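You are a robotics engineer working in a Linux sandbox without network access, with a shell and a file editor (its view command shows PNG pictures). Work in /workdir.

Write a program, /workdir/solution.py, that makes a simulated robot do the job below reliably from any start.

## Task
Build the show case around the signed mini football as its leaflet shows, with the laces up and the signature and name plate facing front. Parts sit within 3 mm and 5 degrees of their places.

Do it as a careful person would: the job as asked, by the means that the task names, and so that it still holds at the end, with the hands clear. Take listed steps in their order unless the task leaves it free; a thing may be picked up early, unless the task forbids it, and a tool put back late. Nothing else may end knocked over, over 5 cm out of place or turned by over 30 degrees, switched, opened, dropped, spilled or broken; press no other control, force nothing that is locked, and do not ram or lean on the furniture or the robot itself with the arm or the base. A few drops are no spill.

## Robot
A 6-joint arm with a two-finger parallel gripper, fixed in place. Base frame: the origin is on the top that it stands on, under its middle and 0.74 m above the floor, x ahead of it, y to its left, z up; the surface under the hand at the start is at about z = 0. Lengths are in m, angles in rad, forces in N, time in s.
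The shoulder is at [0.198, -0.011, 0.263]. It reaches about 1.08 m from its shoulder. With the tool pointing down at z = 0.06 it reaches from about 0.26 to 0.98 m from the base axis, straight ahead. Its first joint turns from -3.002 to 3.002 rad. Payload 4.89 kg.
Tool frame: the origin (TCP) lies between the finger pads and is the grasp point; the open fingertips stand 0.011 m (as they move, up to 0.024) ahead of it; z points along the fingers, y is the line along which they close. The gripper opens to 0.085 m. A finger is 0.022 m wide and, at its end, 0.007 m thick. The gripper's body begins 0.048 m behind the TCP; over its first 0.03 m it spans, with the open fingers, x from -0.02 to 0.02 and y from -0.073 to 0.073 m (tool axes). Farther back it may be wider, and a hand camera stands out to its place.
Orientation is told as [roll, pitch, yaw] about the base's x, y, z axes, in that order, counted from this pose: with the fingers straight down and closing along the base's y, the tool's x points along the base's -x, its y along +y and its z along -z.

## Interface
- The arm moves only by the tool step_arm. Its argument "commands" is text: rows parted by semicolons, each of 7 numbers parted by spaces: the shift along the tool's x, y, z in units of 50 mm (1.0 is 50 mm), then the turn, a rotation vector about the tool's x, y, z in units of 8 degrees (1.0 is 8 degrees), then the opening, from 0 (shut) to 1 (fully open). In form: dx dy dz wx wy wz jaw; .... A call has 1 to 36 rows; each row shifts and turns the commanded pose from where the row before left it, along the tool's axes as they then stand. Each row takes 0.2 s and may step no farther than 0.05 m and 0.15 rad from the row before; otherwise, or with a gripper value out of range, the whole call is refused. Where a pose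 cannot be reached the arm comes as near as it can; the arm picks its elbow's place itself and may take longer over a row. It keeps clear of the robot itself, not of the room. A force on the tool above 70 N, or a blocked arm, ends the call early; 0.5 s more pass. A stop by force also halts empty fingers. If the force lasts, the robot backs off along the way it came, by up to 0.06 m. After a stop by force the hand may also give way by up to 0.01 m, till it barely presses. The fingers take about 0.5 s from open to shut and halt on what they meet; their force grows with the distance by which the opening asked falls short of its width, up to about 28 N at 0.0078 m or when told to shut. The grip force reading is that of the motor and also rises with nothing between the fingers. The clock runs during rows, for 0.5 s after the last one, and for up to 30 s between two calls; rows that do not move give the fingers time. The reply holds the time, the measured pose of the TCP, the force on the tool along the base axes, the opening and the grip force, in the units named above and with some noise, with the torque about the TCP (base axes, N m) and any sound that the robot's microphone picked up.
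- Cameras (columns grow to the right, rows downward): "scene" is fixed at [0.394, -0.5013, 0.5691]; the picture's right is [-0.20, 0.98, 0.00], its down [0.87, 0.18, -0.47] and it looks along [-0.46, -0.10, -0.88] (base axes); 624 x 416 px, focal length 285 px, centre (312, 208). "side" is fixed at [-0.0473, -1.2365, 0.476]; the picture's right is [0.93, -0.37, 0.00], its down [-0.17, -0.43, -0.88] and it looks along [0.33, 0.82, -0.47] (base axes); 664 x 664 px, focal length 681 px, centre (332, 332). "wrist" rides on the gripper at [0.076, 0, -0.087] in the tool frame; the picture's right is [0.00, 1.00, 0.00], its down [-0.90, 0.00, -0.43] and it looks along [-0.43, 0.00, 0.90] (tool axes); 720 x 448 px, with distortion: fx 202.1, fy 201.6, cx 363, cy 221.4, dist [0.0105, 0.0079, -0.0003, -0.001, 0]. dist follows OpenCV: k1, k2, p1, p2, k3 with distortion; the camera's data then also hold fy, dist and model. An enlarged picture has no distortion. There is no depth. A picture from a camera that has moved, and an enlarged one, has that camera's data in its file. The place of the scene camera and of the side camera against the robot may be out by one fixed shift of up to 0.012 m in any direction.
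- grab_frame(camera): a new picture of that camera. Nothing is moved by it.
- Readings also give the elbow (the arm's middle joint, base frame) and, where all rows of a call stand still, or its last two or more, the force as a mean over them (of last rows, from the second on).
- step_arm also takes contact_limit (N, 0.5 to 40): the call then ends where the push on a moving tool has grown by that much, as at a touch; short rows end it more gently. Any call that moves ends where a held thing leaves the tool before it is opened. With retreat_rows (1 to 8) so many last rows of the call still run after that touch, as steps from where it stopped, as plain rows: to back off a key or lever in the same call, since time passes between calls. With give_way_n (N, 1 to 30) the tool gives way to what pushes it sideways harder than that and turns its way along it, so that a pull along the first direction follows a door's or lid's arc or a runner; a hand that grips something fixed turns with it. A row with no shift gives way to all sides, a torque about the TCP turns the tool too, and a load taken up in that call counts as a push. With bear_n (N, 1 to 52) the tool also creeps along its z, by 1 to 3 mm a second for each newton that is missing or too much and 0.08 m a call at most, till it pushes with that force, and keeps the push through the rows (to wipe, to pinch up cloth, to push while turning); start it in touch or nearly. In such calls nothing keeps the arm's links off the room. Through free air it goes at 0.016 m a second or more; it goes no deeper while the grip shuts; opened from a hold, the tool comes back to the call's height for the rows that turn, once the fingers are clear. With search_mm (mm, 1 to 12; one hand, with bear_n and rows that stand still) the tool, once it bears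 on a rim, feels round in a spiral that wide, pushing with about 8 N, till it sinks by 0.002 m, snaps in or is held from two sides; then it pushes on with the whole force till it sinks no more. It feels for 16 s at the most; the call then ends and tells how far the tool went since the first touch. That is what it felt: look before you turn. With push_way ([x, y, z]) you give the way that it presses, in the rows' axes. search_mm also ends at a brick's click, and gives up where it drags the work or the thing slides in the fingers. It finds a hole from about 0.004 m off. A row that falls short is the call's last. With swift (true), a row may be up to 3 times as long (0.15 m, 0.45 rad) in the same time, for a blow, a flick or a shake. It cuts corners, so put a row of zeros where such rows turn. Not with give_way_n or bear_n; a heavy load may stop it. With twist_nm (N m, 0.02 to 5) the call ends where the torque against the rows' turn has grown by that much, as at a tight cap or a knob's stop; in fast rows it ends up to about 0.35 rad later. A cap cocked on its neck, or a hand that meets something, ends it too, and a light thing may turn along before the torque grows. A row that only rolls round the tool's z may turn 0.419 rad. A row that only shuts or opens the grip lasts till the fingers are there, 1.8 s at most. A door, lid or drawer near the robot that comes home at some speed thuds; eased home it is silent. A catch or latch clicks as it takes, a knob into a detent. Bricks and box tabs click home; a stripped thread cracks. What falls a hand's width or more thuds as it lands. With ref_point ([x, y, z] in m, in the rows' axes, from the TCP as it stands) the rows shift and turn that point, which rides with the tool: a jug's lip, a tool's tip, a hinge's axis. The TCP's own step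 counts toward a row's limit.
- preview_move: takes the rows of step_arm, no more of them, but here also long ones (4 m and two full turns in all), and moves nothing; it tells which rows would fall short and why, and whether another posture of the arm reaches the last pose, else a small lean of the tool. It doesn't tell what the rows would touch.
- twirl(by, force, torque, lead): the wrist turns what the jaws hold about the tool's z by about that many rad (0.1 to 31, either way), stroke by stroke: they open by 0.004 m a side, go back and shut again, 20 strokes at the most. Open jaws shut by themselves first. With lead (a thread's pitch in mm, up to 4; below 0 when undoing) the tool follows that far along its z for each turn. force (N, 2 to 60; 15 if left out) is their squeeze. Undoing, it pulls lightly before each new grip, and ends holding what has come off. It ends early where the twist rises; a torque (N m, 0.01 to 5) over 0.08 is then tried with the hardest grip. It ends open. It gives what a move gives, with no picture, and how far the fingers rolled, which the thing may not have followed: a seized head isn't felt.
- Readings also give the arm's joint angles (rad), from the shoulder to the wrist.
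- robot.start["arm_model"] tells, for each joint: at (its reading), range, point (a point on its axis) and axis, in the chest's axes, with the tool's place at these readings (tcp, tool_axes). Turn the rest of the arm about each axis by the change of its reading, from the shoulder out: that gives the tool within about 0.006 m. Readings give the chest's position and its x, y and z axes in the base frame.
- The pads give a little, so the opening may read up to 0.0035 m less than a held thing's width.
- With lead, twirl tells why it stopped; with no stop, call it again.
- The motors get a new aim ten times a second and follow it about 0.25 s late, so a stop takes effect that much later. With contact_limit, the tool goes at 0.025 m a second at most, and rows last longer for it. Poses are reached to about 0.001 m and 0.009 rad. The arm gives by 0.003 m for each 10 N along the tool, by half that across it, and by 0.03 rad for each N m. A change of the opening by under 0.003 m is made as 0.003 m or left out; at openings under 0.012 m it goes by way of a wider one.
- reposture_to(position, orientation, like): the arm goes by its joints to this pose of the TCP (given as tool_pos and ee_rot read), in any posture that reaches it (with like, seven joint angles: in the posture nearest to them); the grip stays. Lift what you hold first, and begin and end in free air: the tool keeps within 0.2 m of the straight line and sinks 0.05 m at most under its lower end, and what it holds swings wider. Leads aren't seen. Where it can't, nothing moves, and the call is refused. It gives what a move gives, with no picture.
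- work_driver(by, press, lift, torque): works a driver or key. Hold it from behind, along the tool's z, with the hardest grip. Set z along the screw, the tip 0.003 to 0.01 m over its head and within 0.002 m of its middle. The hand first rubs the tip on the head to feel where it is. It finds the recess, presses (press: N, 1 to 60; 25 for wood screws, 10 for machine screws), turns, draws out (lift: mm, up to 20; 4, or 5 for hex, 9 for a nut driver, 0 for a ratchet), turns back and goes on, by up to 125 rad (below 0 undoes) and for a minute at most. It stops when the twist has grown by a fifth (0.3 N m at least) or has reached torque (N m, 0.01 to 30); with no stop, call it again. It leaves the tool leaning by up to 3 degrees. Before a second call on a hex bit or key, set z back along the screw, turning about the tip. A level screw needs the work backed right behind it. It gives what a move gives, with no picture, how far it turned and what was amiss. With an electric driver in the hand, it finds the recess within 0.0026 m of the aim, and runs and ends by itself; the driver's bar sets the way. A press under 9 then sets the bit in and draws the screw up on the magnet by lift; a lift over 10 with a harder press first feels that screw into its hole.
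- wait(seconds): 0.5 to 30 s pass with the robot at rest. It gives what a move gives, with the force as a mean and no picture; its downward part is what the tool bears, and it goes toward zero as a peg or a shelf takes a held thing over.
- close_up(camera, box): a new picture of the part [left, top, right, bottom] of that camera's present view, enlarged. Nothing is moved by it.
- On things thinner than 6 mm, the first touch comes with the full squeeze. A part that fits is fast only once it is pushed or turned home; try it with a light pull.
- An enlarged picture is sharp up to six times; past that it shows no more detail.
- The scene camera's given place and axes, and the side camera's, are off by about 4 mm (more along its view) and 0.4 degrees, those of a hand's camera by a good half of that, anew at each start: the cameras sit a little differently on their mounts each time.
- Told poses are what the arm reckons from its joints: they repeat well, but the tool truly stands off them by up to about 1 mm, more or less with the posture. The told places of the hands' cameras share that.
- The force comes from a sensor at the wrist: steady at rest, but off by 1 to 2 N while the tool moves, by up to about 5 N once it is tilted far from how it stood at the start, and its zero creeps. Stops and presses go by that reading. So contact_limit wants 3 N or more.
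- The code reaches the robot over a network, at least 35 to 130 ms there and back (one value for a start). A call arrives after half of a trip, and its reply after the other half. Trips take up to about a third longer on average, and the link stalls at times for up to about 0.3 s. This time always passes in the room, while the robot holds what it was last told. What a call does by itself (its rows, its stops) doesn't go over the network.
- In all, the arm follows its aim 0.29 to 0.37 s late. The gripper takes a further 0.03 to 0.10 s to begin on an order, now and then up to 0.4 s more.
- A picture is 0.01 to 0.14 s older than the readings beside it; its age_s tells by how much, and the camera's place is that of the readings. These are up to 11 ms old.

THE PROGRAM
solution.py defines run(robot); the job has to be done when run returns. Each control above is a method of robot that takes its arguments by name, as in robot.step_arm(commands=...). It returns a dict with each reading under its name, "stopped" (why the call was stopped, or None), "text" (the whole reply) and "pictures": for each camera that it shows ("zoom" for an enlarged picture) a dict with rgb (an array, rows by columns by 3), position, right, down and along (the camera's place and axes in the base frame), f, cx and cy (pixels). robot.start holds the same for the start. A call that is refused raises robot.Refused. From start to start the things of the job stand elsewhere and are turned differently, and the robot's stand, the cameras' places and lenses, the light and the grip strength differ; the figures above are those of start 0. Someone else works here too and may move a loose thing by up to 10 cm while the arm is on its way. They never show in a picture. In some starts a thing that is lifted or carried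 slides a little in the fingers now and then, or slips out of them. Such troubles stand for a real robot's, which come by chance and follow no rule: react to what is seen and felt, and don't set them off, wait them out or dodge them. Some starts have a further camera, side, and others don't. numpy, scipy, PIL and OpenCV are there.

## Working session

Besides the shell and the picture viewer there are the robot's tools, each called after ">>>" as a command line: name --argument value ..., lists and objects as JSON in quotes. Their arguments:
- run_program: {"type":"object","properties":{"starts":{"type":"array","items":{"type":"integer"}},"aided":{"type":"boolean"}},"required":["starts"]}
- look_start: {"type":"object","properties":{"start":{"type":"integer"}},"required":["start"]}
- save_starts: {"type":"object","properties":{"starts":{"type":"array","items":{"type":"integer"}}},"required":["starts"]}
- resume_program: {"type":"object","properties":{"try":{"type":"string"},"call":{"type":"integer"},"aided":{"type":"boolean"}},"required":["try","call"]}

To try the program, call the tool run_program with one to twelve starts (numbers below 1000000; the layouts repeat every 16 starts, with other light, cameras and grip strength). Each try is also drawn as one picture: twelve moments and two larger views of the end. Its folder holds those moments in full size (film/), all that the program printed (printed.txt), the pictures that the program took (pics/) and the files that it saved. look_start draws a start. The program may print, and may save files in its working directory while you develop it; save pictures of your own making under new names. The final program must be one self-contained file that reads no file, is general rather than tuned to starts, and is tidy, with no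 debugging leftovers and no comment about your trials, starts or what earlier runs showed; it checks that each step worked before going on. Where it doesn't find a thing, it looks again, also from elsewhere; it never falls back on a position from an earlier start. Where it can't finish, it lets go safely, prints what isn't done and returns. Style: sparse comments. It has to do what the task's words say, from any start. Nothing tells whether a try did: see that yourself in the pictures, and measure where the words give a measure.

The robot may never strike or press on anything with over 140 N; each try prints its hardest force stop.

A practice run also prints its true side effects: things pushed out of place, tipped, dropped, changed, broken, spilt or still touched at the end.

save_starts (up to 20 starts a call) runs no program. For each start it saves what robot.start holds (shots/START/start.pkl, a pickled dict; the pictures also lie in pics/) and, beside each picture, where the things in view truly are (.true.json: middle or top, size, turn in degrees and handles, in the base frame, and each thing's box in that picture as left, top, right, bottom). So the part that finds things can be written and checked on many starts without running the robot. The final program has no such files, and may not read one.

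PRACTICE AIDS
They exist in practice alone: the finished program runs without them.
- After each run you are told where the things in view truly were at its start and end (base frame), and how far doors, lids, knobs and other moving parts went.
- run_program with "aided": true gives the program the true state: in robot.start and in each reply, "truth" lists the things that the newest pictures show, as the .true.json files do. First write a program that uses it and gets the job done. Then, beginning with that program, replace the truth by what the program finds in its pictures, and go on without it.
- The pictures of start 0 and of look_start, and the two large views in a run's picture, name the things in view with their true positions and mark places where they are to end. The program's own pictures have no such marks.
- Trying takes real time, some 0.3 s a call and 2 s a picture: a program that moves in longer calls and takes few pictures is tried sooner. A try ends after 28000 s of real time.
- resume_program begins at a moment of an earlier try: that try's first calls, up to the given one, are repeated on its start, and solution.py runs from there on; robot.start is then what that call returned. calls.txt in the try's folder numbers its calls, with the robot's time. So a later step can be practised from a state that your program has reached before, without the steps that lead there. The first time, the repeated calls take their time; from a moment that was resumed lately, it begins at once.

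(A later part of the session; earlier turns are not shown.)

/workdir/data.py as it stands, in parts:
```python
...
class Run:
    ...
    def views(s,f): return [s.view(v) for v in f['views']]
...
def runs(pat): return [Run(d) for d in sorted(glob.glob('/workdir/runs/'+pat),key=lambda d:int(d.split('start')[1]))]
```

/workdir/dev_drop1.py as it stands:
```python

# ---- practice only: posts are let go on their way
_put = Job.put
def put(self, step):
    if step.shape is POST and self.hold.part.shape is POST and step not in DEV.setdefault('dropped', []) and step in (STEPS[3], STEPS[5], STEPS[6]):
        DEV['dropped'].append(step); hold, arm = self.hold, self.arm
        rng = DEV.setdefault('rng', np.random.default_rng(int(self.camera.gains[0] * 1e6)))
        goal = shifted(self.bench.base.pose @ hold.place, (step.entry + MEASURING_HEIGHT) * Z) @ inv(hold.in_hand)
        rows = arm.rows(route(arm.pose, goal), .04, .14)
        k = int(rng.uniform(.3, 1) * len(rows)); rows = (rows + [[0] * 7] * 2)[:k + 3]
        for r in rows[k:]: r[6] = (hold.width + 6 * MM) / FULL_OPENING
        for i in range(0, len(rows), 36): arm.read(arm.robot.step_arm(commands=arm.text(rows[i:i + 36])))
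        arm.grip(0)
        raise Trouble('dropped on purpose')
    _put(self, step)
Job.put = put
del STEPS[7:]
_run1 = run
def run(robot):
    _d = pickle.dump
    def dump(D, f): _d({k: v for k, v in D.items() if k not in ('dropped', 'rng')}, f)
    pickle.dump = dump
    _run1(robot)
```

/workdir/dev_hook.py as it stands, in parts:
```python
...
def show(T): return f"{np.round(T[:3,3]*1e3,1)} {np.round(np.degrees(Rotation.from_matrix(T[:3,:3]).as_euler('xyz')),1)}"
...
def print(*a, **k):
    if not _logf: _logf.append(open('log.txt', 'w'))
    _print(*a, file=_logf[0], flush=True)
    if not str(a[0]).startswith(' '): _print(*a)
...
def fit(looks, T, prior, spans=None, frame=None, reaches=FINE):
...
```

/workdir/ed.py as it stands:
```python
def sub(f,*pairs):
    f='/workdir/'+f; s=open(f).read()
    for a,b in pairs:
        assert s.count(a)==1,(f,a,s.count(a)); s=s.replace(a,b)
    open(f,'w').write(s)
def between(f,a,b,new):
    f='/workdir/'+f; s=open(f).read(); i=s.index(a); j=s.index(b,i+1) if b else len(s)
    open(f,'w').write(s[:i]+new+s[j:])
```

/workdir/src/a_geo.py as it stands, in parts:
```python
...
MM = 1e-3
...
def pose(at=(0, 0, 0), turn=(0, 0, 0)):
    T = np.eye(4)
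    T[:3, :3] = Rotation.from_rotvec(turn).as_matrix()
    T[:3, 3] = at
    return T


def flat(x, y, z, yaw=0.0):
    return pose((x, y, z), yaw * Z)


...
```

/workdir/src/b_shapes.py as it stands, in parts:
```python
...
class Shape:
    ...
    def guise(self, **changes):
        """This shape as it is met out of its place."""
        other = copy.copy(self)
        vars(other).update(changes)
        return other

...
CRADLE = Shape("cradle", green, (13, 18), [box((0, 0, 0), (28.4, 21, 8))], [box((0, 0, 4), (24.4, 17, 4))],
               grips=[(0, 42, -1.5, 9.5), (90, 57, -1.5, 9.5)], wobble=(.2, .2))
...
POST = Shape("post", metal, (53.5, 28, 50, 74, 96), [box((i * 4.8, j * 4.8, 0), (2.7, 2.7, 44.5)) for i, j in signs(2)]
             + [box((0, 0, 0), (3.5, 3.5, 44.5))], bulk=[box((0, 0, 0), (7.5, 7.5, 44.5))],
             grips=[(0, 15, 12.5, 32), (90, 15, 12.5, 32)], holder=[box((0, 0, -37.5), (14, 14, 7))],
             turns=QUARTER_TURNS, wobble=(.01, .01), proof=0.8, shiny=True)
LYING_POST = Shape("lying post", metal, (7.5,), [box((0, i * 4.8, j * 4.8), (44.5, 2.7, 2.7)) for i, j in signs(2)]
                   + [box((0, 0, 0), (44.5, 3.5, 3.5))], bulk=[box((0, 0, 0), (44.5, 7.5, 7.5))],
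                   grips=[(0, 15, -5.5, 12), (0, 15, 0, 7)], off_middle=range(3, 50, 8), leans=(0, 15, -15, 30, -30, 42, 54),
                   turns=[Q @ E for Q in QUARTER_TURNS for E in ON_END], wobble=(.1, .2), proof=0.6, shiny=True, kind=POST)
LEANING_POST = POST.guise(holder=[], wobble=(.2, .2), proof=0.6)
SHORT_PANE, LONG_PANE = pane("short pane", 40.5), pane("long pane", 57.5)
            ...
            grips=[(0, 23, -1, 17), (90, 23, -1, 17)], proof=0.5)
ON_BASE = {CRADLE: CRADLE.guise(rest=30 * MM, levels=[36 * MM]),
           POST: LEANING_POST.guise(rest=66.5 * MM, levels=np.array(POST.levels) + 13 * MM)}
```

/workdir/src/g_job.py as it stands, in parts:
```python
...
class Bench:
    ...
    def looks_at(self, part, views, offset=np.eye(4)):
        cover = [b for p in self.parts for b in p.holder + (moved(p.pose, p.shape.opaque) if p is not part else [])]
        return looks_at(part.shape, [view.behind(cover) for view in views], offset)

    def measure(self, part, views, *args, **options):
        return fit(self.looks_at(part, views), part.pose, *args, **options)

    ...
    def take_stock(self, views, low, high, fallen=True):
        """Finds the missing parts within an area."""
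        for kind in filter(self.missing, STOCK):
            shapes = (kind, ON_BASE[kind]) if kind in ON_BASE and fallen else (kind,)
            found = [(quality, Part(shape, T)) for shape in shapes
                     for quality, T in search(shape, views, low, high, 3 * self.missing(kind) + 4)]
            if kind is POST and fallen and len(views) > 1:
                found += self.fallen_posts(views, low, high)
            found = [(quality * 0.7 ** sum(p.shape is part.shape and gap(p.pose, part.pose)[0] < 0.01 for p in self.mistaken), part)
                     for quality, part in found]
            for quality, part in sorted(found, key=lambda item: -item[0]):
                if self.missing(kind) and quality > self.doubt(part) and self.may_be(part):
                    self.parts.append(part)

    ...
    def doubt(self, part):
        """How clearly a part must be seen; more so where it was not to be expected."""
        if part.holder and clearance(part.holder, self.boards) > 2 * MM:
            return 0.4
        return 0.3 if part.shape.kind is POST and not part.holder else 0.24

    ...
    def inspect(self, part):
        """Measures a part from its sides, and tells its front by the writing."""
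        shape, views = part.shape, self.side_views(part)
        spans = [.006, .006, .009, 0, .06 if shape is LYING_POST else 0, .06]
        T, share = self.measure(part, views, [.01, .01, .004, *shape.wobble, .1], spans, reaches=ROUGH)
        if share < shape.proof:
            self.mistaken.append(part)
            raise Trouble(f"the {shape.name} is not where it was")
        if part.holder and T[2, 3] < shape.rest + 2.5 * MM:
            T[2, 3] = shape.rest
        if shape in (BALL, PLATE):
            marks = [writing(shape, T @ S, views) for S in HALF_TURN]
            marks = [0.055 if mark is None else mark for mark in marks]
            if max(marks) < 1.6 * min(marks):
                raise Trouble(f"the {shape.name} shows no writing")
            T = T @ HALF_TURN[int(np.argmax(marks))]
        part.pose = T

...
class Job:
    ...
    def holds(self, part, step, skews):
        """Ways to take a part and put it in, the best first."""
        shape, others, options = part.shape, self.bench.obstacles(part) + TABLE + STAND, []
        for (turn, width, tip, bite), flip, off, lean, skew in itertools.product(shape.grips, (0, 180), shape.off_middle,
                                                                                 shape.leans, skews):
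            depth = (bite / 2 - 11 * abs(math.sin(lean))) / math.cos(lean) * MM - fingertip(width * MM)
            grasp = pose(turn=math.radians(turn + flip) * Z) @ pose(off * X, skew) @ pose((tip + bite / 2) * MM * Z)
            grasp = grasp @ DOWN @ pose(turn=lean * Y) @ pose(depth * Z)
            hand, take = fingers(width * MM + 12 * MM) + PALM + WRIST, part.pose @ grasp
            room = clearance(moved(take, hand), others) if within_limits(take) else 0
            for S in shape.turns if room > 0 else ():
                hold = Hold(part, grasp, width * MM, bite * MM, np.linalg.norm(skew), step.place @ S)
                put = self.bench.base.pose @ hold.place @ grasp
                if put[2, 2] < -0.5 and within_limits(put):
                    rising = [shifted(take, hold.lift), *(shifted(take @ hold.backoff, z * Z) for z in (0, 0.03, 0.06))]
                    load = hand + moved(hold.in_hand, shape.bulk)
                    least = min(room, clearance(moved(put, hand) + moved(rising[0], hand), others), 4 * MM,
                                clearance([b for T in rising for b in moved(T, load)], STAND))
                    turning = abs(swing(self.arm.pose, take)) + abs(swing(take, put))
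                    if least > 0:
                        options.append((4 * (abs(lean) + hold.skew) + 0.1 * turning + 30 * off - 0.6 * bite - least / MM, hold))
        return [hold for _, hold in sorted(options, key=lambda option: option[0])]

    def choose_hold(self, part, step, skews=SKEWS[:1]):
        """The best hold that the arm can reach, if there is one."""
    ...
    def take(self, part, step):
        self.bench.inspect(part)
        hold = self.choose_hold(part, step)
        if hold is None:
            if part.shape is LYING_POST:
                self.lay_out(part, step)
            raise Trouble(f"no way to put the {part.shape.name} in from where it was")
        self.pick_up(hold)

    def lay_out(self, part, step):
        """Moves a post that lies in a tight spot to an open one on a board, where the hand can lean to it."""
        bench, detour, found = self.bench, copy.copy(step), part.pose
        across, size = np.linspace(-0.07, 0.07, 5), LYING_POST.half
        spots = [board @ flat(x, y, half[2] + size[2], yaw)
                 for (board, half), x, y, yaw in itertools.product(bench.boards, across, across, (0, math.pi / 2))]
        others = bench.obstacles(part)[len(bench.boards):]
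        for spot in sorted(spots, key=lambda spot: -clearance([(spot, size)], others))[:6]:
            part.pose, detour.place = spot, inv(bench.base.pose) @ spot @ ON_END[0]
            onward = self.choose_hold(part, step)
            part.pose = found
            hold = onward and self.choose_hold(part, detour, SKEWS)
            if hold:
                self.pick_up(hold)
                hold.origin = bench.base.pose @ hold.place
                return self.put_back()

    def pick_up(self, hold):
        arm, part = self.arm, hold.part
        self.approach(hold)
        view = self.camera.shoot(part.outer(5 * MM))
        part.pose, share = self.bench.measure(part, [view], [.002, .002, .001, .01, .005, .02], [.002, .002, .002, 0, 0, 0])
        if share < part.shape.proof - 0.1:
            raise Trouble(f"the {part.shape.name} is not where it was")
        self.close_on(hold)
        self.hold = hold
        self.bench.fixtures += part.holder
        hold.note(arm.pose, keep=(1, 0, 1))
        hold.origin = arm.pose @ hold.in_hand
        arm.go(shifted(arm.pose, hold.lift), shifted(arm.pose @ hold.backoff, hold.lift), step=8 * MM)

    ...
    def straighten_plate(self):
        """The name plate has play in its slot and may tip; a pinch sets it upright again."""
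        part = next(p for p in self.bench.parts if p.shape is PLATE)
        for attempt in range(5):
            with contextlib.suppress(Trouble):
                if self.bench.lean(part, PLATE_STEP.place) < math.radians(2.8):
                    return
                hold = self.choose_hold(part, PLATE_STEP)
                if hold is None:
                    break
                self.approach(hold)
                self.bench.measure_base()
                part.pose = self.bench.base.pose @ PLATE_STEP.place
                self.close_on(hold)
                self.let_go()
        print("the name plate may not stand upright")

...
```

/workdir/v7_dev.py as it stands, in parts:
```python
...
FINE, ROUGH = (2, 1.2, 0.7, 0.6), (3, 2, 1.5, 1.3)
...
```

```bash
cd /workdir && ./lg 039_start60 190 | grep -v "search\|measure_base\|lean \|name plate" | awk '/dropped on/{f=1} f' | sed 's/^ //' | awk '{k=$1; if(k=="settle"||k=="feel"||$3=="measure_held"){n++; if(n>7) next} else n=0; print}' | head -120
```

```text
trying again: dropped on purpose
grip c213 10.0 -> 9.9 0.1 [-0.3 0.2 0.6] tool [248.7 -501.7 177.9] [0.2 -0.2 11.4] t 317.3
fit63 c216 check post 0.34 by [-0.3 -0.9 -0.2] [-0.1 0.4 -0.1] -> [247.9 -501.8 52.6] [-0.3 0.4 101.1]
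fit64 c222 check post 0.33 by [-0.3 1.9 -3.5] [-0.3 0.1 -0.1] -> [245.2 -502.3 49.3] [-0.5 0.1 101.1]
stock c231 at [249. -502.] [('lying post*', '[252.6 -546.7 6.4] [4.6 0.4 1.6]', 2)] posts 
fit65 c237 inspect lying post 0.99 by [0.1 -0.1 1.8] [-4.8 -0.4 0.1] -> [252.7 -546.9 8.1] [-0.2 -0.1 1.7] ERR [0.7 0.1 0.1] yaw 92.0 tilt 90
fit66 c241 pick_up lying post 0.61 by [0.7 0.4 -0.5] [0.1 0. 0.1] -> [253.4 -546.5 7.6] [-0.1 -0. 1.8] ERR [1.4 0.5 -0.4] yaw 92.0 tilt 90
grip c243 0.0 -> 0.0 35.5 [1.5 0. -0.2] tool [309.5 -538.2 32.4] [-17.1 28.8 -6.7] t 371.6
grip c244 10.0 -> 9.9 0.0 [1.4 0.1 -0.3] tool [309.5 -538.2 32.4] [-17.1 28.8 -6.7] t 373.1
trying again: the fingers missed the lying post
stock c254 at [253. -546.] [('lying post*', '[250.6 -556.6 7.4] [-8.9 -1. -2.3]', 7)] posts 
fit67 c260 inspect lying post 0.97 by [0.2 5.3 0.6] [1.2 1.2 0.1] -> [251. -551.2 7.2] [-7.7 0.2 -2.4] ERR [0. -1.2 -0.8] yaw 88.0 tilt 90
fit68 c264 pick_up lying post 0.94 by [0.9 0.1 0.6] [0. 0. 0.] -> [251.9 -551.1 7.7] [-7.7 0.2 -2.4] ERR [0.9 -1.1 -0.3] yaw 88.0 tilt 90
grip c266 0.0 -> 15.6 43.6 [0.3 0.1 0.4] tool [287.3 -549. 31.9] [-7.6 0. -2.3] t 419.7
feel c311 to 41.0 -> True went 54.0 [(0.0, -0.1, 0.2), (0.2, 0.1, 0.9), (0.1, 1.2, 6.2)] rel [0.9 0.3 -0. ] [-0.2 0.2 0.2]
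grip c312 25.1 -> 24.7 0.1 [0. -0.1 0.3] tool [297.4 -268.6 40.9] [-0.2 0. 5.1] t 468.6
trying again: no way to put the lying post in from where it was
stock c322 at [261. -272.] [('lying post*', '[260.6 -270.7 14.7] [-5.8 -0.7 7.6]', 2)] posts 
fit69 c328 inspect lying post 0.99 by [0.7 -0.2 2.3] [5.3 0.6 0.1] -> [261.2 -270.6 17. ] [-0.5 -0. 7.6] ERR [0.2 -0.6 -0. ] yaw 97.0 tilt 90
fit70 c331 pick_up lying post 0.98 by [-0.4 -0. 0.1] [0. -0. -0.1] -> [260.9 -270.7 17.1] [-0.4 -0. 7.5] ERR [-0.1 -0.7 0.1] yaw 97.0 tilt 90
grip c333 0.0 -> 15.1 43.5 [-0.9 0.6 0.9] tool [251.7 -272.2 37.4] [-0.6 -30.2 7.9] t 515.7
fit71 c336 measure_held lying post 0.89 by [0.3 -0.3 -1.4] [-0. -0.4 -0. ] -> [247.1 -502.3 105.8] [-17. 89.4 -5.8] ERR [1.1 -0.3 -1.2] yaw 101.0 tilt 180 slid 1.4 0 [0.89 0.89 0.89]
settle True 9 calls, off [-0.09 0.26 0.09] max 0.29 tilt [1.7 1.8 1.6]
feel c355 to 75.4 -> False went 9.8 [(1.1, -0.4, -2.1), (1.5, -0.5, -1.7), (1.3, -0.4, -1.7)] rel [-11.3 0.6 -0.2] [0.1 -0.1 -0.1]
feel c366 to 61.2 -> True went 13.4 [(1.4, -0.2, -1.8), (1.3, -0.6, -1.5), (0.9, 0.6, 4.8)] rel [2. 0.1 -0.8] [0. 0.3 0.1]
grip c367 24.8 -> 25.2 0.1 [1.2 -0.3 -1.5] tool [267. -497.2 61.3] [0.1 60.4 11.3] t 559.8
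fit76 c370 check post 1.00 by [0. -0.2 -0.4] [-0.2 -0.1 0.1] -> [248. -501.1 52.2] [-0.4 -0.1 101.1] ERR [2. -0.1 -0.8] yaw 101.0 tilt 180
fit79 c389 inspect post 1.00 by [-0.1 -0. 0.7] [-0.1 0. -0.8] -> [325.4 -735.7 54.2] [-0.1 0. -0.9] ERR [0.4 -0.7 0.2] yaw -90.0 tilt 0
fit80 c392 pick_up post 0.98 by [-0.4 0.5 0. ] [-0.1 -0. 0.8] -> [325. -735.2 53.5] [-0.1 -0. -0.1] ERR [-0. -0.2 -0.5] yaw -90.0 tilt 0
grip c394 0.0 -> 15.1 43.9 [0.1 0.2 0.3] tool [325.5 -734.6 90.6] [0. 0.3 89.7] t 582.3
fit81 c397 measure_held post 0.99 by [0.2 -0.3 0.6] [0. -0.2 -0. ] -> [157.3 -519.2 107.4] [0.6 0.2 -78.5] ERR [0.3 -0.2 0.4] yaw -168.0 tilt 1 slid -0.6 0 [0.99 0.99 0.87 0.85 0.77 0.61 0.
settle True 7 calls, off [-0.11 0.24 0.13] max 0.29 tilt [-0.2 -1.2 2. ]
feel c413 to 101.1 -> True went 7.4 [(-0.2, 0.2, 0.1), (-1.1, 0.1, 1.5), (-1.1, 0.1, 3.0)] rel [-0.1 -0.5 13.7] [-0.2 0. -0.1]
fit89 c414 measure_held post 0.99 by [0.3 0.1 0.2] [-0. -0. 0.] -> [159.1 -518.6 66.5] [-0. -0. -78.9] ERR [0.1 -0.6 0.5] yaw -169.0 tilt 0 slid -0.2 0 [0.99 0.99 0.88 0.86 0.74 0.67 0.68]
fit96 c416 measure_held post 0.96 by [0.2 -0.4 -0.2] [0. 0.3 -0. ] -> [159.7 -518.9 104.8] [-0.2 0. -78.9] ERR [0.7 -0.9 0.8] yaw -169.0 tilt 0 slid 0.2 0 [0.96 0.96 0.91 0.8 0.76 0.59 0.62
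settle True 5 calls, off [-0.03 0.05 0.47] max 0.07 tilt [-0.5 0.3 1. ]
feel c431 to 101.1 -> False went 10.6 [(-0.4, 0.0, 0.5), (-0.2, -0.1, 0.1), (-0.1, 0.5, -0.1)] rel [-0.2 -0.5 10.9] [0. 0. -0.1]
grip c441 24.8 -> 24.7 0.0 [-0.2 -0.1 0.5] tool [158.7 -518.2 88. ] [0. -0.1 11.1] t 638.6
fit105 c444 check post 1.00 by [0.2 0.3 0.2] [0.3 0. -0.1] -> [159.3 -518.7 52.9] [0.2 0. 101.1] ERR [0.3 -0.7 -0.1] yaw -169.0 tilt 0
fit108 c474 inspect post 1.00 by [0.8 0.4 0.5] [-0. -0. -0.1] -> [225.7 -797.8 54. ] [-0. -0. 0.6] ERR [0.7 -0.8 -0. ] yaw -90.0 tilt 0
fit109 c477 pick_up post 1.00 by [0. 0.5 0.1] [0. 0. -0.4] -> [225.8 -797.4 53.6] [0. -0. 0.1] ERR [0.8 -0.4 -0.4] yaw -90.0 tilt 0
grip c479 0.0 -> 14.8 43.6 [-0.4 -0.2 0.4] tool [225.2 -797.5 90.9] [0.1 -0.1 0.1] t 662.1
TEXT 481 heard: thud
grip c482 0.0 -> 0.0 35.6 [-0.2 0. 0.5] tool [222. -379.7 143.6] [-0.1 0. 11.1] t 670.7
trying again: dropped on purpose
grip c483 10.0 -> 9.9 0.0 [-0.4 0. 0.6] tool [222. -379.7 143.6] [-0.1 0. 11.1] t 672.3
fit111 c486 check post 0.35 by [-0.2 0.3 -1.3] [-0. 0. 0.3] -> [223.2 -380.7 51.2] [-0.2 0. 101.6]
fit112 c492 check post 0.27 by [-1.5 1.1 1.8] [-0.1 -0.5 -0.5] -> [222.6 -382.2 54.3] [-0.2 -0.5 100.7]
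stock c501 at [222. -380.] [('lying post*', '[231.3 -418.2 28.9] [-2.8 1.1 102.6]', 2)] posts 
fit113 c507 inspect lying post 0.96 by [0.2 0.5 0.8] [3.4 -1.1 -0.4] -> [230.7 -418.1 29.7] [0.6 -0. 102.2] ERR [0.7 -0.1 -0.3] yaw 111.0 tilt 90
fit114 c542 pick_up lying post 0.93 by [0.5 -0.1 -0.3] [-0. 0. -0.] -> [230.7 -417.6 29.4] [0.6 0. 102.2] ERR [0.7 0.4 -0.6] yaw 111.0 tilt 90
grip c544 0.0 -> 14.8 43.9 [0.3 0.4 0.5] tool [222.4 -379.2 50.6] [0.9 15. 102.2] t 737.1
feel c588 to 37.5 -> False went 55.4 [(-0.9, 0.4, 0.5), (-0.6, -1.2, 1.2), (-1.4, 1.3, -1.0)] rel [-2.6 -0.8 -1.1] [0.1 0.2 -0.2]
grip c589 24.8 -> 25.2 0.0 [-0.8 0.4 0.4] tool [224.7 -275.7 35.4] [0.1 15.2 -175.1] t 786.7
trying again: no way to put the lying post in from where it was
stock c599 at [261. -272.] [('lying post*', '[263.5 -270.8 16.4] [15.2 -0.9 4.9]', 1)] posts 
fit115 c605 inspect lying post 0.88 by [0.5 -0.9 3.5] [-1.2 0.9 -0.1] -> [264.1 -272.5 19.6] [14. 0. 5.] ERR [0.1 -0.5 2.6] yaw -22.0 tilt 90
fit116 c608 pick_up lying post 0.61 by [-1.9 0.3 -1.3] [-0.2 0. 0.5] -> [262.2 -272. 18.4] [13.8 -0.1 5.6] ERR [-1.8 -0. 1.4] yaw -22.0 tilt 90
grip c610 0.0 -> 16.1 43.6 [-1.6 -0.1 1. ] tool [252.4 -280.4 43.2] [16. -29.2 -2.4] t 830.3
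fit117 c613 measure_held lying post 0.73 by [-0.1 -0.1 -0.7] [-0. 0.1 0. ] -> [223.4 -380.7 106. ] [-107. 89.8 -95.7] ERR [1.4 1.3 1. ] yaw -155.0 tilt 180 slid 0.7 0 [0.73 0.7 0.75]
settle True 6 calls, off [0.11 0.1 -0.79] max 0.18 tilt [0.4 3.5 3.2]
feel c626 to 75.5 -> True went 5.2 [(1.2, -1.0, -1.8), (1.0, -0.9, -1.6), (1.6, 0.2, 2.2)] rel [-15.1 0. 0.1] [0.2 -0. -0. ]
fit121 c627 measure_held lying post 0.73 by [0. -0.1 -0.2] [-0. -0. -0.] -> [223.4 -379.9 67.1] [-18. 89.8 -6.7] ERR [1.4 1.1 0.1] yaw -155.0 tilt 179 slid 0.2 0 [0.73 0.73 0.74]
fit124 c629 measure_held lying post 0.64 by [-0. -0.4 -0.4] [-0. -0.3 0. ] -> [222.9 -380.1 105. ] [-9.5 89.4 1.7] ERR [0.9 0.9 0. ] yaw -155.0 tilt 179 slid 0.4 0 [0.64 0.64 0.76]
settle True 3 calls, off [0.03 -0.17 0.18] max 0.18 tilt [-1.1 -4.4 1.2]
feel c640 to 75.6 -> True went 6.5 [(1.1, -0.8, -1.7), (1.0, -0.8, -1.5), (1.7, -0.5, 2.0)] rel [-14.8 -0.1 0.4] [0.1 0.4 0.1]
trying again: the lying post does not go in
feel c839 to 44.0 -> True went 53.7 [(-1.8, 0.0, 0.9), (-1.9, 0.3, 1.7), (-1.5, 0.4, 3.9)] rel [32.8 97.9 60. ] [103.1 -84.3 -89.2]
grip c840 25.1 -> 24.7 0.0 [-1.6 0.1 1.5] tool [251.5 -280.3 44.1] [15.9 -28.9 -2.3] t 1098.9
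stock c851 at [262. -273.] [('lying post*', '[262.3 -270.3 16.6] [16. -0.6 5.6]', 2)] posts 
fit187 c857 inspect lying post 0.84 by [0.3 -0.1 2.6] [6.6 0.7 -0.1] -> [262.7 -271.2 19.1] [22.6 0.1 5.7] ERR [0.7 0.8 2.1] yaw -22.0 tilt 90
fit188 c860 pick_up lying post 0.76 by [0.6 -0.4 -0.2] [0.1 -0.1 -0. ] -> [263.3 -271.4 18.8] [22.7 0. 5.6] ERR [1.3 0.6 1.8] yaw -22.0 tilt 90
grip c862 0.0 -> 16.1 43.7 [-2.3 -0.2 1.7] tool [254.1 -282. 42.1] [25.9 -27.2 -6.7] t 1148.3
fit191 c865 measure_held lying post 0.76 by [-0.3 -0.7 -0.8] [-0. -1.3 -0. ] -> [223.7 -380.8 98.6] [-3.4 88.5 7.8] ERR [1.7 2.2 -8.4] yaw -146.0 tilt 180 slid 7.0 2 [0.7 0.69 0.76]
settle True 5 calls, off [0.01 -0.08 -0.5 ] max 0.08 tilt [0.1 -2.5 0.1]
feel c879 to 80.3 -> False went 8.7 [(1.1, -0.7, -1.8), (1.2, -0.9, -2.1), (1.2, -0.5, -1.7)] rel [-11.8 0. -0. ] [0. 0.1 0. ]
feel c884 to 61.4 -> True went 5.3 [(1.2, -0.6, -1.3), (1.0, -0.3, -1.7), (0.8, 0.2, 1.9)] rel [-6.6 -0.1 0.1] [-0. 0.3 -0. ]
fit193 c885 measure_held lying post 0.81 by [-0.2 0.3 0. ] [0. -0. -0.] -> [223.5 -380.4 58.2] [-162.3 89.8 -151.1] ERR [1.5 1.6 -7.8] yaw -146.0 tilt 179 slid -0.0 0 [0.81 0.78 0.82]
fit198 c887 measure_held lying post 0.72 by [-0.2 -0.1 -1.9] [-0. 0.2 -0. ] -> [223.1 -380. 104.1] [-179.8 89.8 -168.6] ERR [1.1 2. -8.9] yaw -146.0 tilt 179 slid 0.9 2 [0.7 0.64 0.72]
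settle True 5 calls, off [0.1 0.2 -0.51] max 0.23 tilt [0.1 2.4 0.5]
trying again: the lying post does not go in
feel c1148 to 43.5 -> True went 55.3 [(-1.8, 0.1, 1.2), (-2.0, 0.1, 0.9), (-1.9, 0.2, 5.4)] rel [34.2 99. 58.4] [113.2 -84.6 -90.5]
grip c1149 26.1 -> 26.5 0.1 [-2. 0.4 1.3] tool [253. -282.4 41.7] [25.7 -26.8 -6.2] t 1466.3
stock c1160 at [263. -271.] [('lying post*', '[261.5 -273.7 14.5] [-6.9 -0.3 6.4]', 3)] posts 
fit259 c1166 inspect lying post 1.00 by [0.3 -0.7 2.5] [-0.4 0.3 0.1] -> [261.8 -274. 17.1] [-7.3 0. 6.4] ERR [0.8 -1. 0.1] yaw -22.0 tilt 90
fit260 c1169 pick_up lying post 0.96 by [0.6 0.7 0.3] [-0.3 0. -0.6] -> [262.3 -273.3 17.3] [-7.5 -0. 5.7] ERR [1.3 -0.3 0.3] yaw -22.0 tilt 90
grip c1171 0.0 -> 15.1 44.0 [0.8 0.2 -0.3] tool [279.1 -268.3 43.8] [-8.6 29.7 1.7] t 1518.7
fit263 c1175 measure_held lying post 0.79 by [-0.3 1.1 4.1] [0. 0.2 0. ] -> [224. -381.5 105.1] [25. -89.7 166.2] ERR [1. -0.5 0.1] yaw -165.0 tilt 1 slid 1.1 2 [0.74 0.77 0.79]
settle True 13 calls, off [-0.32 -0.03 -0.37] max 0.33 tilt [0.9 1.5 1.6]
feel c1196 to 82.2 -> True went 6.8 [(1.3, -0.9, -1.9), (1.2, -0.5, -1.7), (1.4, -0.5, 0.7)] rel [13.9 0.1 -0.2] [-0.1 -0. -0.1]
fit265 c1197 measure_held lying post 0.86 by [-0. -0. 0.6] [0. 0. -0.] -> [223.1 -380.2 66.4] [42.7 -89.8 148.5] ERR [1.1 -0.2 0.4] yaw -166.0 tilt 1 slid -0.6 0 [0.86 0.86 0.87]
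fit268 c1199 measure_held lying post 0.83 by [-0.3 0. -0.3] [0. 0.3 -0. ] -> [223. -380.2 105.1] [10.4 -89.4 -179.2] ERR [1. -0.2 0.1] yaw -166.0 tilt 1 slid 0.3 0 [0.83 0.83 0.86]
settle True 14 calls, off [-0.23 0.16 -0.36] max 0.31 tilt [1.2 0.1 -2.6]
feel c1221 to 82.1 -> True went 6.6 [(0.9, -0.7, -1.7), (1.2, -0.9, -1.7), (1.9, -0.6, 0.7)] rel [14. -0.1 0.3] [0.1 -0. -0.1]
grip c1343 24.8 -> 24.7 0.0 [1.3 -0.5 -1.7] tool [249.9 -373.6 69.2] [0.4 -60.7 -169. ] t 1725.9
fit315 c1346 check post 0.93 by [-0.1 -0.6 0.6] [-0.1 -0.4 -0.2] -> [223.8 -380.6 52.8] [-0.2 -0.3 101.2] ERR [0.8 -0.6 -0.2] yaw -168.0 tilt 0
fit316 c1372 inspect post 1.00 by [0.6 -0.2 0.8] [-0.1 -0.2 1.3] -> [326.1 -798. 54.3] [-0.1 -0.2 1.7] ERR [1.1 -1. 0.3] yaw -90.0 tilt 0
fit317 c1375 pick_up post 0.95 by [-0.8 0.2 -0. ] [0.1 -0. -0.8] -> [325.3 -797.8 53.5] [-0. -0.3 0.9] ERR [0.3 -0.8 -0.5] yaw -90.0 tilt 0
grip c1377 0.0 -> 15.1 43.9 [-0.2 0.1 0.7] tool [325.2 -797.9 89.8] [-0.3 0.1 -179.1] t 1746.6
TEXT 1379 heard: thud
grip c1380 0.0 -> 0.0 35.1 [-0.2 -0.5 -0.2] tool [166. -465.2 208.9] [0.2 0.2 -170.5] t 1754.4
trying again: dropped on purpose
grip c1381 10.0 -> 9.9 0.0 [-0.1 -0.5 -0.2] tool [166. -465.2 208.9] [0.2 0.2 -170.5] t 1755.9
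stock c1391 at [166. -465.] [] posts [(159, -518, 53, 0), (208, -554, 45, 0), (223, -380, 53, 0), (246, -501, 53, 180)]
stock c1400 at [201. -448.] [] posts [(159, -518, 53, 0), (208, -554, 45, 0), (223, -380, 53, 0), (246, -501, 53, 180)]
stock c1409 at [275. -696.] [] posts [(159, -518, 53, 0), (208, -554, 45, 0), (223, -380, 53, 0), (246, -501, 53, 180)]
stock c1418 at [290. -200.] [('lying post*', '[244.5 -77.4 30.4] [12.1 -0. 5.1]', 304)] posts 
fit318 c1424 inspect lying post 0.61 by [1.1 2.3 -4.4] [11.5 -0.1 0.2] -> [245.3 -74.2 26.6] [23.6 -0.1 5.3]
fit319 c1428 pick_up lying post 0.52 by [-1.2 0.1 -0.1] [-0. -0. -0.1] -> [244.1 -74.2 26.6] [23.6 -0.1 5.2]
grip c1430 0.0 -> 0.0 35.2 [0.1 -1. -0.4] tool [306. -75.2 46.5] [30.3 37.6 24.9] t 1885.8
grip c1431 10.0 -> 9.9 0.1 [0.2 -1.2 -0.2] tool [306. -75.2 46.5] [30.3 37.6 24.9] t 1887.3
trying again: the fingers missed the lying post
stock c1441 at [244. -74.] [('lying post*', '[296.9 -163.2 25. ] [16.9 -0.2 95.3]', 231)] posts 
fit320 c1447 inspect lying post 0.64 by [-1.7 -1.6 -7.8] [3.9 0.1 -0.1] -> [296.3 -165. 17.1] [20.8 -0. 95.2]
fit321 c1450 pick_up lying post 0.82 by [1.3 -0.5 -1.1] [0. -0. -0.] -> [296.3 -163.7 15.9] [20.8 -0. 95.2]
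grip c1452 0.0 -> 0.0 35.9 [-0.9 -1.5 10.3] tool [310.5 -204.9 44.5] [-23.8 27.9 -96.4] t 1933.2
grip c1453 10.0 -> 9.9 0.1 [-1.2 -0.3 0.1] tool [310.4 -204.9 44.8] [-23.7 28. -96.4] t 1935.1
trying again: the fingers missed the lying post
stock c1463 at [296. -164.] [] posts [(159, -518, 53, 0), (208, -554, 45, 0), (223, -380, 53, 0), (246, -501, 53, 180)]
stock c1472 at [201. -448.] [] posts [(159, -518, 53, 0), (208, -554, 45, 0), (223, -380, 53, 0), (246, -501, 53, 180)]
```

```bash
cd /workdir && cat > /tmp/e6.py <<'E'
import sys; sys.path.insert(0,'/workdir')
from ed import *
between('src/b_shapes.py','ON_BASE = ',None,'''DROPPED = {CRADLE: [CRADLE.guise(rest=30 * MM, levels=[36 * MM])],
           POST: [LEANING_POST.guise(rest=POST.rest + up, levels=np.array(POST.levels) + up) for up in (-9 * MM, 13 * MM)]}
''')
sub('src/b_shapes.py',
 ('wobble=(.1, .2), proof=0.6, shiny=True, kind=POST)','wobble=(.1, .2), proof=0.75, shiny=True, kind=POST)'),
 ('LEANING_POST = POST.guise(holder=[], wobble=(.2, .2), proof=0.6)','LEANING_POST = POST.guise(holder=[], wobble=(.2, .2), proof=0.7)'))
sub('src/g_job.py',
 ('shapes = (kind, ON_BASE[kind]) if kind in ON_BASE and fallen else (kind,)','shapes = [kind, *DROPPED.get(kind, ())] if fallen else [kind]'),
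 ('return 0.3 if part.shape.kind is POST and not part.holder else 0.24','return 0.32 if part.shape.kind is POST and not part.holder else 0.24'),
 ('''        spans = [.006, .006, .009, 0, .06 if shape is LYING_POST else 0, .06]
        T, share = self.measure(part, views, [.01, .01, .004, *shape.wobble, .1], spans, reaches=ROUGH)
''','''        spans = [.006, .006, .009, 0, 0, .06]
        T, share = self.measure(part, views, [.01, .01, .004, *shape.wobble, .1], spans, reaches=ROUGH)
        if shape is LYING_POST:
            level = flat(*T[:3, 3], math.atan2(T[1, 0], T[0, 0]))
            level = fit(self.looks_at(part, views), level, [.01, .01, .01, 1e-5, 1e-5, .1], spans, reaches=ROUGH)
            T, share = level if level[1] > share - 0.04 else (T, share)
'''),
 ('''        hold = self.choose_hold(part, step)
        if hold is None:
            if part.shape is LYING_POST:
''','''        propped = part.shape is LYING_POST and part.pose[2, 2] < 0.9999
        hold = None if propped else self.choose_hold(part, step)
        if hold is None:
            if part.shape is LYING_POST:
'''),
 ('''"""Moves a post that lies in a tight spot to an open one on a board, where the hand can lean to it."""''',
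  '''"""Lays a post that is propped up or hemmed in flat on a board, where the hand can lean to it."""'''),
 ('if share < part.shape.proof - 0.1:','if share < 0.8 * part.shape.proof:'),
 ('pose(off * X, skew)','pose(off * (1 - abs(lean) / 2) * X, skew)'),
 ('''            for attempt in range(5):
                part = self.bench.fetch''','''            for attempt in range(8):
                part = self.bench.fetch'''))
E
python3 /tmp/e6.py; cat > t_insp.py <<'E'
from t_rec import *
for r in runs(sys.argv[1]):
    for k,f in enumerate(r.fits):
        if f['shape']=='lying post' and f['who']=='inspect' and f['prior'][3]>.01:
            V=r.views(f); L=looks_at(LYING_POST,V); spans=[.006,.006,.009,0,0,.06]
            T,s=fit(L,f['T0'],[.01,.01,.004,.1,.2,.1],spans,reaches=ROUGH)
            P,q=fit(L,flat(*T[:3,3],math.atan2(T[1,0],T[0,0])),[.01,.01,.01,1e-5,1e-5,.1],spans,reaches=ROUGH)
            tr=[t for t in r.D['truth'][f['views'][-1]['id']] if 'post' in t['name']]; t=min(tr,key=lambda t:np.linalg.norm(t['centre']-T[:3,3])) if tr else dict(centre=[0,0,0],tilt=0)
            print(r.name,k,'free %.2f'%s,show(T),'level %.2f'%q,np.round((P[:3,3]-t['centre'])*1e3,1),t['tilt'])
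E
python3 t_insp.py '03[389]_*'; grep -h "grip c.* 0.0 ->" runs/035*/log.txt | awk '{print $5}' | sort -n | uniq -c | awk '{printf "%s×%s ", $2,$1}'
```

```text
0.0×1 2.7×14 2.8×16 2.9×30 3.1×1 3.2×4 14.7×11 14.8×12 14.9×3 15.0×4 15.1×8 15.2×10 15.3×2 23.5×1 23.6×1 23.8×1 23.9×2 24.0×2 24.1×2 24.2×1 42.2×1 51.4×1 51.5×6 51.6×3 51.7×2 56.7×1 56.8×3 56.9×4 57.0×1 57.2×2 Traceback (most recent call last):
  File "/workdir/t_insp.py", line 5, in <module>
    V=r.views(f); L=looks_at(LYING_POST,V); spans=[.006,.006,.009,0,0,.06]
  File "/workdir/data.py", line 14, in views
    def views(s,f): return [s.view(v) for v in f['views']]
                            ~~~~~~^^^
  File "/workdir/data.py", line 13, in view
    w=View(loadpic(s.z[s.ids.index(v['id'])]),v['gains'] if gains is None else gains,cover=v['cover']); w.frame=v['frame']; return w
                       ~~~~~~~~~~~^^^^^^^^^
ValueError: 44 is not in list
```

```bash
cd /workdir && python3 t_insp.py '03[89]_*'
```

```text
038_start60 47 free 0.97 [ 236.63 -555.75   15.49] [-10.26   7.84  40.41] level 0.74 [ 0.3 -0.3 -0.9] 82
038_start60 48 free 0.95 [ 236.45 -555.83   14.87] [-10.2    7.83  40.4 ] level 0.72 [ 0.1 -0.2 -1.2] 82
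038_start60 49 free 0.97 [ 236.73 -555.98   15.26] [-10.12   7.95  40.46] level 0.73 [ 0.3 -0.6 -1.2] 82
038_start60 50 free 0.96 [ 236.6  -555.76   15.52] [-10.17   7.83  40.4 ] level 0.73 [ 0.2 -0.2 -0.7] 82
039_start60 65 free 0.99 [ 252.74 -546.93    8.13] [-0.24 -0.05  1.65] level 0.99 [0.7 0.1 0.1] 90
039_start60 67 free 0.97 [ 251.02 -551.22    7.18] [-7.79  0.17 -2.37] level 0.99 [ 0.1 -0.3 -0.8] 90
039_start60 69 free 0.99 [ 261.21 -270.59   17.  ] [-0.47 -0.01  7.58] level 1.00 [ 0.2 -0.6 -0. ] 90
039_start60 113 free 0.96 [ 230.73 -418.12   29.68] [  0.63  -0.02 102.23] level 0.96 [ 0.8 -0.1 -0.3] 90
039_start60 115 free 0.88 [ 264.11 -272.48   19.58] [13.98  0.03  5.04] level 1.00 [ 0.2 -0.8  0.1] 90
039_start60 187 free 0.87 [ 262.87 -271.96   19.79] [13.78  0.03  5.65] level 0.99 [ 0.9 -0.2  0.2] 90
039_start60 259 free 1.00 [ 261.8  -274.03   17.08] [-7.25  0.01  6.37] level 0.96 [ 0.7 -0.2 -0. ] 90
039_start60 318 free 0.66 [238.91 -74.66  26.64] [24.23 -0.11  5.23] level 0.57 [ 15.9 308.3 -30.1] 0
039_start60 320 free 0.64 [ 296.34 -164.98   17.08] [20.84 -0.   95.2 ] level 0.67 [ 71.1 221.4 -28.8] 0
039_start60 322 free 0.73 [ 198.02 -630.5    31.42] [-22.48   0.04 -89.94] level 0.65 [-11.5 -80.4 -21.4] 0
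039_start60 324 free 0.58 [ 296.85 -119.31   26.75] [-8.97  4.35 97.19] level 0.67 [ 71.3 263.4 -28.7] 0
```

```bash
cd /workdir && python3 - <<'E'
from ed import *
sub('src/b_shapes.py',('wobble=(.1, .2), proof=0.75,','wobble=(.1, .2), proof=0.8,'))
sub('src/g_job.py',('level[1] > share - 0.04','level[1] > share - 0.08'),('share < 0.8 * part.shape.proof','share < 0.7 * part.shape.proof'))
E
./mk.sh dev_hook.py dev_drop1.py
cat > rl <<'E'
#!/bin/bash
# recovery log
/workdir/lg $1 ${2:-170} | grep -v "search\|measure_base\|lean \|name plate\|measure_held\|^ settle\|^ feel\|TEXT\|grip c[0-9]* [1-9]" | awk '/trying again/{f=1} f' | sed 's/^ //; s/ by \[[^]]*\] \[[^]]*\]//; s/trying again/!!/; s/ t [0-9.]*$//' | grep -v "inspect post [01]\.[09]\|pick_up post"
E
chmod +x rl
```

```text
1525 solution.py
```

>>> run_program --starts '[62,63,64,65]' --aided true

```text
start 62: the program ran to its end; ended at 682 s after 593 calls; force stops 0; side effects: none; picture: runs/040_start62/film.png
truly, at the start (base frame, m): show case base middle [0.234, -0.51, 0.011], turned -94.0 degrees; ball cradle middle [0.099, -0.348, 0.008], turned 55.0 degrees; signed mini football middle [0.347, -0.33, 0.035], turned -90.0 degrees; grooved post middle [0.225, -0.785, 0.054], turned -90.0 degrees; grooved post middle [0.225, -0.847, 0.054], turned -90.0 degrees; grooved post middle [0.325, -0.785, 0.054], turned -90.0 degrees; grooved post middle [0.325, -0.847, 0.054], turned -90.0 degrees; long clear pane middle [0.364, -0.683, 0.046], turned -90.0 degrees; short clear pane middle [0.19, -0.683, 0.046], turned -90.0 degrees; short clear pane middle [0.306, -0.683, 0.046], turned -90.0 degrees; long clear pane middle [0.248, -0.683, 0.046], turned -90.0 degrees;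 show case lid middle [0.223, -0.203, 0.025], turned -90.0 degrees; name plate middle [0.345, -0.195, 0.022], turned -90.0 degrees; leaflet middle [0.542, -0.399, 0.133], turned -91.0 degrees; yellow towel middle [0.404, 0.025, 0.023], its own corners [[0.306, -0.022, 0.003], [0.431, 0.007, 0.003], [0.474, 0.111, 0.003], [0.266, 0.035, 0.003]], 26% lying open; football board middle [0.275, -0.255, 0.009], turned -90.0 degrees
truly, at the end (base frame, m): show case base middle [0.234, -0.51, 0.011], turned -94.0 degrees; ball cradle middle [0.243, -0.51, 0.025], turned 86.0 degrees; signed mini football middle [0.244, -0.511, 0.054], turned -94.0 degrees; grooved post middle [0.203, -0.445, 0.053], turned -95.0 degrees; grooved post middle [0.194, -0.569, 0.053], turned -4.0 degrees; grooved post middle [0.293, -0.452, 0.053], turned -94.0 degrees; grooved post middle [0.284, -0.575, 0.053], turned -94.0 degrees; long clear pane middle [0.364, -0.683, 0.046], turned -90.0 degrees; short clear pane middle [0.19, -0.683, 0.046], turned -90.0 degrees; short clear pane middle [0.306, -0.683, 0.046], turned -90.0 degrees; long clear pane middle [0.248, -0.683, 0.046], turned -90.0 degrees; show case lid middle [0.223, -0.203, 0.025], turned -90.0 degrees; name plate middle [0.173, -0.505, 0.027], turned -94.0 degrees; pane board middle [0.275, -0.745, 0.012], turned -90.0 degrees; leaflet middle [0.542, -0.399, 0.133], turned -91.0 degrees; football board middle [0.275, -0.255, 0.009], turned -90.0 degrees
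trying again: dropped on purpose
trying again: dropped on purpose
trying again: no way to put the lying post in from where it was
trying again: dropped on purpose
the show case is built

start 63: the program ran to its end; ended at 974 s after 692 calls; force stops 0; side effects: none; picture: runs/040_start63/film.png
truly, at the start (base frame, m): show case base middle [0.312, -0.459, 0.011], turned 81.0 degrees; ball cradle middle [0.18, -0.347, 0.012], turned -65.0 degrees; signed mini football middle [0.342, -0.274, 0.035], turned -95.0 degrees; grooved post middle [0.225, -0.735, 0.054], turned -90.0 degrees; grooved post middle [0.225, -0.797, 0.054], turned -90.0 degrees; grooved post middle [0.325, -0.735, 0.054], turned -90.0 degrees; grooved post middle [0.325, -0.797, 0.054], turned -90.0 degrees; long clear pane middle [0.364, -0.633, 0.046], turned -90.0 degrees; short clear pane middle [0.19, -0.633, 0.046], turned -90.0 degrees; short clear pane middle [0.306, -0.633, 0.046], turned -90.0 degrees; long clear pane middle [0.248, -0.633, 0.046], turned -90.0 degrees; show case lid middle [0.229, -0.137, 0.025], turned -95.0 degrees; name plate middle [0.351, -0.139, 0.022], turned -95.0 degrees; leaflet middle [0.564, -0.387, 0.133], turned -86.0 degrees; football board middle [0.277, -0.193, 0.009], turned -95.0 degrees; yellow towel middle [0.404, 0.075, 0.023], its own corners [[0.306, 0.028, 0.003], [0.431, 0.057, 0.003], [0.474, 0.161, 0.003], [0.266, 0.085, 0.003]], 26% lying open
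truly, at the end (base frame, m): show case base middle [0.312, -0.459, 0.011], turned 81.0 degrees; ball cradle middle [0.303, -0.458, 0.025], turned -99.0 degrees; signed mini football middle [0.303, -0.459, 0.054], turned 81.0 degrees; grooved post middle [0.249, -0.512, 0.053], turned -99.0 degrees; grooved post middle [0.268, -0.39, 0.053], turned -99.0 degrees; grooved post middle [0.337, -0.526, 0.053], turned -99.0 degrees; grooved post middle [0.356, -0.404, 0.053], turned 171.0 degrees; long clear pane middle [0.364, -0.633, 0.046], turned -90.0 degrees; short clear pane middle [0.19, -0.633, 0.046], turned -90.0 degrees; short clear pane middle [0.306, -0.633, 0.046], turned -90.0 degrees; long clear pane middle [0.248, -0.633, 0.046], turned -90.0 degrees; show case lid middle [0.229, -0.137, 0.025], turned -95.0 degrees; name plate middle [0.372, -0.468, 0.027], turned 81.0 degrees; football board middle [0.277, -0.193, 0.009], turned -95.0 degrees; leaflet middle [0.604, -0.378, 0.133], turned -90.0 degrees; pane board middle [0.275, -0.695, 0.012], turned -90.0 degrees
trying again: dropped on purpose
trying again: dropped on purpose
trying again: the arm did not get there (stopped in row 18: the arm was blocked (hand on something outside); the commanded pose is now the measured one)
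trying again: the arm did not get there (stopped in row 18: the arm was blocked (hand on something outside); the commanded pose is now the measured one)
trying again: the arm did not get there (stopped in row 18: the arm was blocked; the commanded pose is now the measured one)
trying again: dropped on purpose
the show case is built

start 64: the program ran to its end; ended at 1092 s after 738 calls; force stops 0; side effects: none; picture: runs/040_start64/film.png
truly, at the start (base frame, m): show case base middle [0.204, -0.512, 0.011], turned -91.0 degrees; ball cradle middle [0.234, -0.335, 0.017], turned -105.0 degrees; signed mini football middle [0.367, -0.329, 0.035], turned -90.0 degrees; grooved post middle [0.225, -0.785, 0.054], turned -90.0 degrees; grooved post middle [0.225, -0.847, 0.054], turned -90.0 degrees; grooved post middle [0.325, -0.785, 0.054], turned -90.0 degrees; grooved post middle [0.325, -0.847, 0.054], turned -90.0 degrees; long clear pane middle [0.364, -0.683, 0.046], turned -90.0 degrees; short clear pane middle [0.19, -0.683, 0.046], turned -90.0 degrees; short clear pane middle [0.306, -0.683, 0.046], turned -90.0 degrees; long clear pane middle [0.248, -0.683, 0.046], turned -90.0 degrees; show case lid middle [0.243, -0.203, 0.025], turned -90.0 degrees; name plate middle [0.365, -0.194, 0.022], turned -90.0 degrees
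truly, at the end (base frame, m): show case base middle [0.204, -0.512, 0.011], turned -91.0 degrees; ball cradle middle [0.214, -0.512, 0.025], turned -91.0 degrees; signed mini football middle [0.214, -0.513, 0.054], turned -91.0 degrees; grooved post middle [0.168, -0.573, 0.053], turned -91.0 degrees; grooved post middle [0.26, -0.45, 0.053], turned -91.0 degrees; grooved post middle [0.17, -0.45, 0.053], turned -91.0 degrees; grooved post middle [0.259, -0.575, 0.053], turned 90.0 degrees; long clear pane middle [0.364, -0.683, 0.046], turned -90.0 degrees; short clear pane middle [0.19, -0.683, 0.046], turned -90.0 degrees; short clear pane middle [0.306, -0.683, 0.046], turned -90.0 degrees; long clear pane middle [0.248, -0.683, 0.046], turned -90.0 degrees; show case lid middle [0.243, -0.203, 0.025], turned -90.0 degrees; name plate middle [0.144, -0.511, 0.027], turned -91.0 degrees; pane board middle [0.275, -0.745, 0.012], turned -90.0 degrees; leaflet middle [0.57, -0.512, 0.133], turned -92.0 degrees; football board middle [0.295, -0.254, 0.009], turned -90.0 degrees
trying again: dropped on purpose
trying again: dropped on purpose
trying again: no way to put the lying post in from where it was
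trying again: the lying post is not where it was
trying again: no way to put the lying post in from where it was
trying again: no way to put the lying post in from where it was
the show case is built

start 65: the program ran to its end; ended at 1006 s after 718 calls; force stops 0; side effects: none; picture: runs/040_start65/film.png
truly, at the start (base frame, m): show case base middle [0.206, -0.451, 0.011], turned 101.0 degrees; ball cradle middle [0.19, -0.304, 0.017], turned -127.0 degrees; signed mini football middle [0.365, -0.262, 0.035], turned -83.0 degrees; grooved post middle [0.225, -0.735, 0.054], turned -90.0 degrees; grooved post middle [0.225, -0.797, 0.054], turned -90.0 degrees; grooved post middle [0.325, -0.735, 0.054], turned -90.0 degrees; grooved post middle [0.325, -0.797, 0.054], turned -90.0 degrees; long clear pane middle [0.364, -0.633, 0.046], turned -90.0 degrees; short clear pane middle [0.19, -0.633, 0.046], turned -90.0 degrees; short clear pane middle [0.306, -0.633, 0.046], turned -90.0 degrees; long clear pane middle [0.248, -0.633, 0.046], turned -90.0 degrees; show case lid middle [0.226, -0.151, 0.025], turned -83.0 degrees; name plate middle [0.346, -0.128, 0.022], turned -83.0 degrees; pane board middle [0.275, -0.695, 0.012], turned -90.0 degrees
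truly, at the end (base frame, m): show case base middle [0.206, -0.451, 0.011], turned 101.0 degrees; ball cradle middle [0.197, -0.453, 0.025], turned -78.0 degrees; signed mini football middle [0.197, -0.453, 0.054], turned 102.0 degrees; grooved post middle [0.253, -0.505, 0.053], turned -78.0 degrees; grooved post middle [0.228, -0.383, 0.053], turned 11.0 degrees; grooved post middle [0.164, -0.522, 0.053], turned -78.0 degrees; grooved post middle [0.14, -0.401, 0.053], turned 101.0 degrees; long clear pane middle [0.364, -0.633, 0.046], turned -90.0 degrees; short clear pane middle [0.19, -0.633, 0.046], turned -90.0 degrees; short clear pane middle [0.306, -0.633, 0.046], turned -90.0 degrees; long clear pane middle [0.248, -0.633, 0.046], turned -90.0 degrees; show case lid middle [0.226, -0.151, 0.025], turned -83.0 degrees; name plate middle [0.265, -0.438, 0.027], turned 102.0 degrees
trying again: dropped on purpose
trying again: dropped on purpose
trying again: no way to put the lying post in from where it was
trying again: dropped on purpose
trying again: no way to put the lying post in from where it was
the show case is built
```

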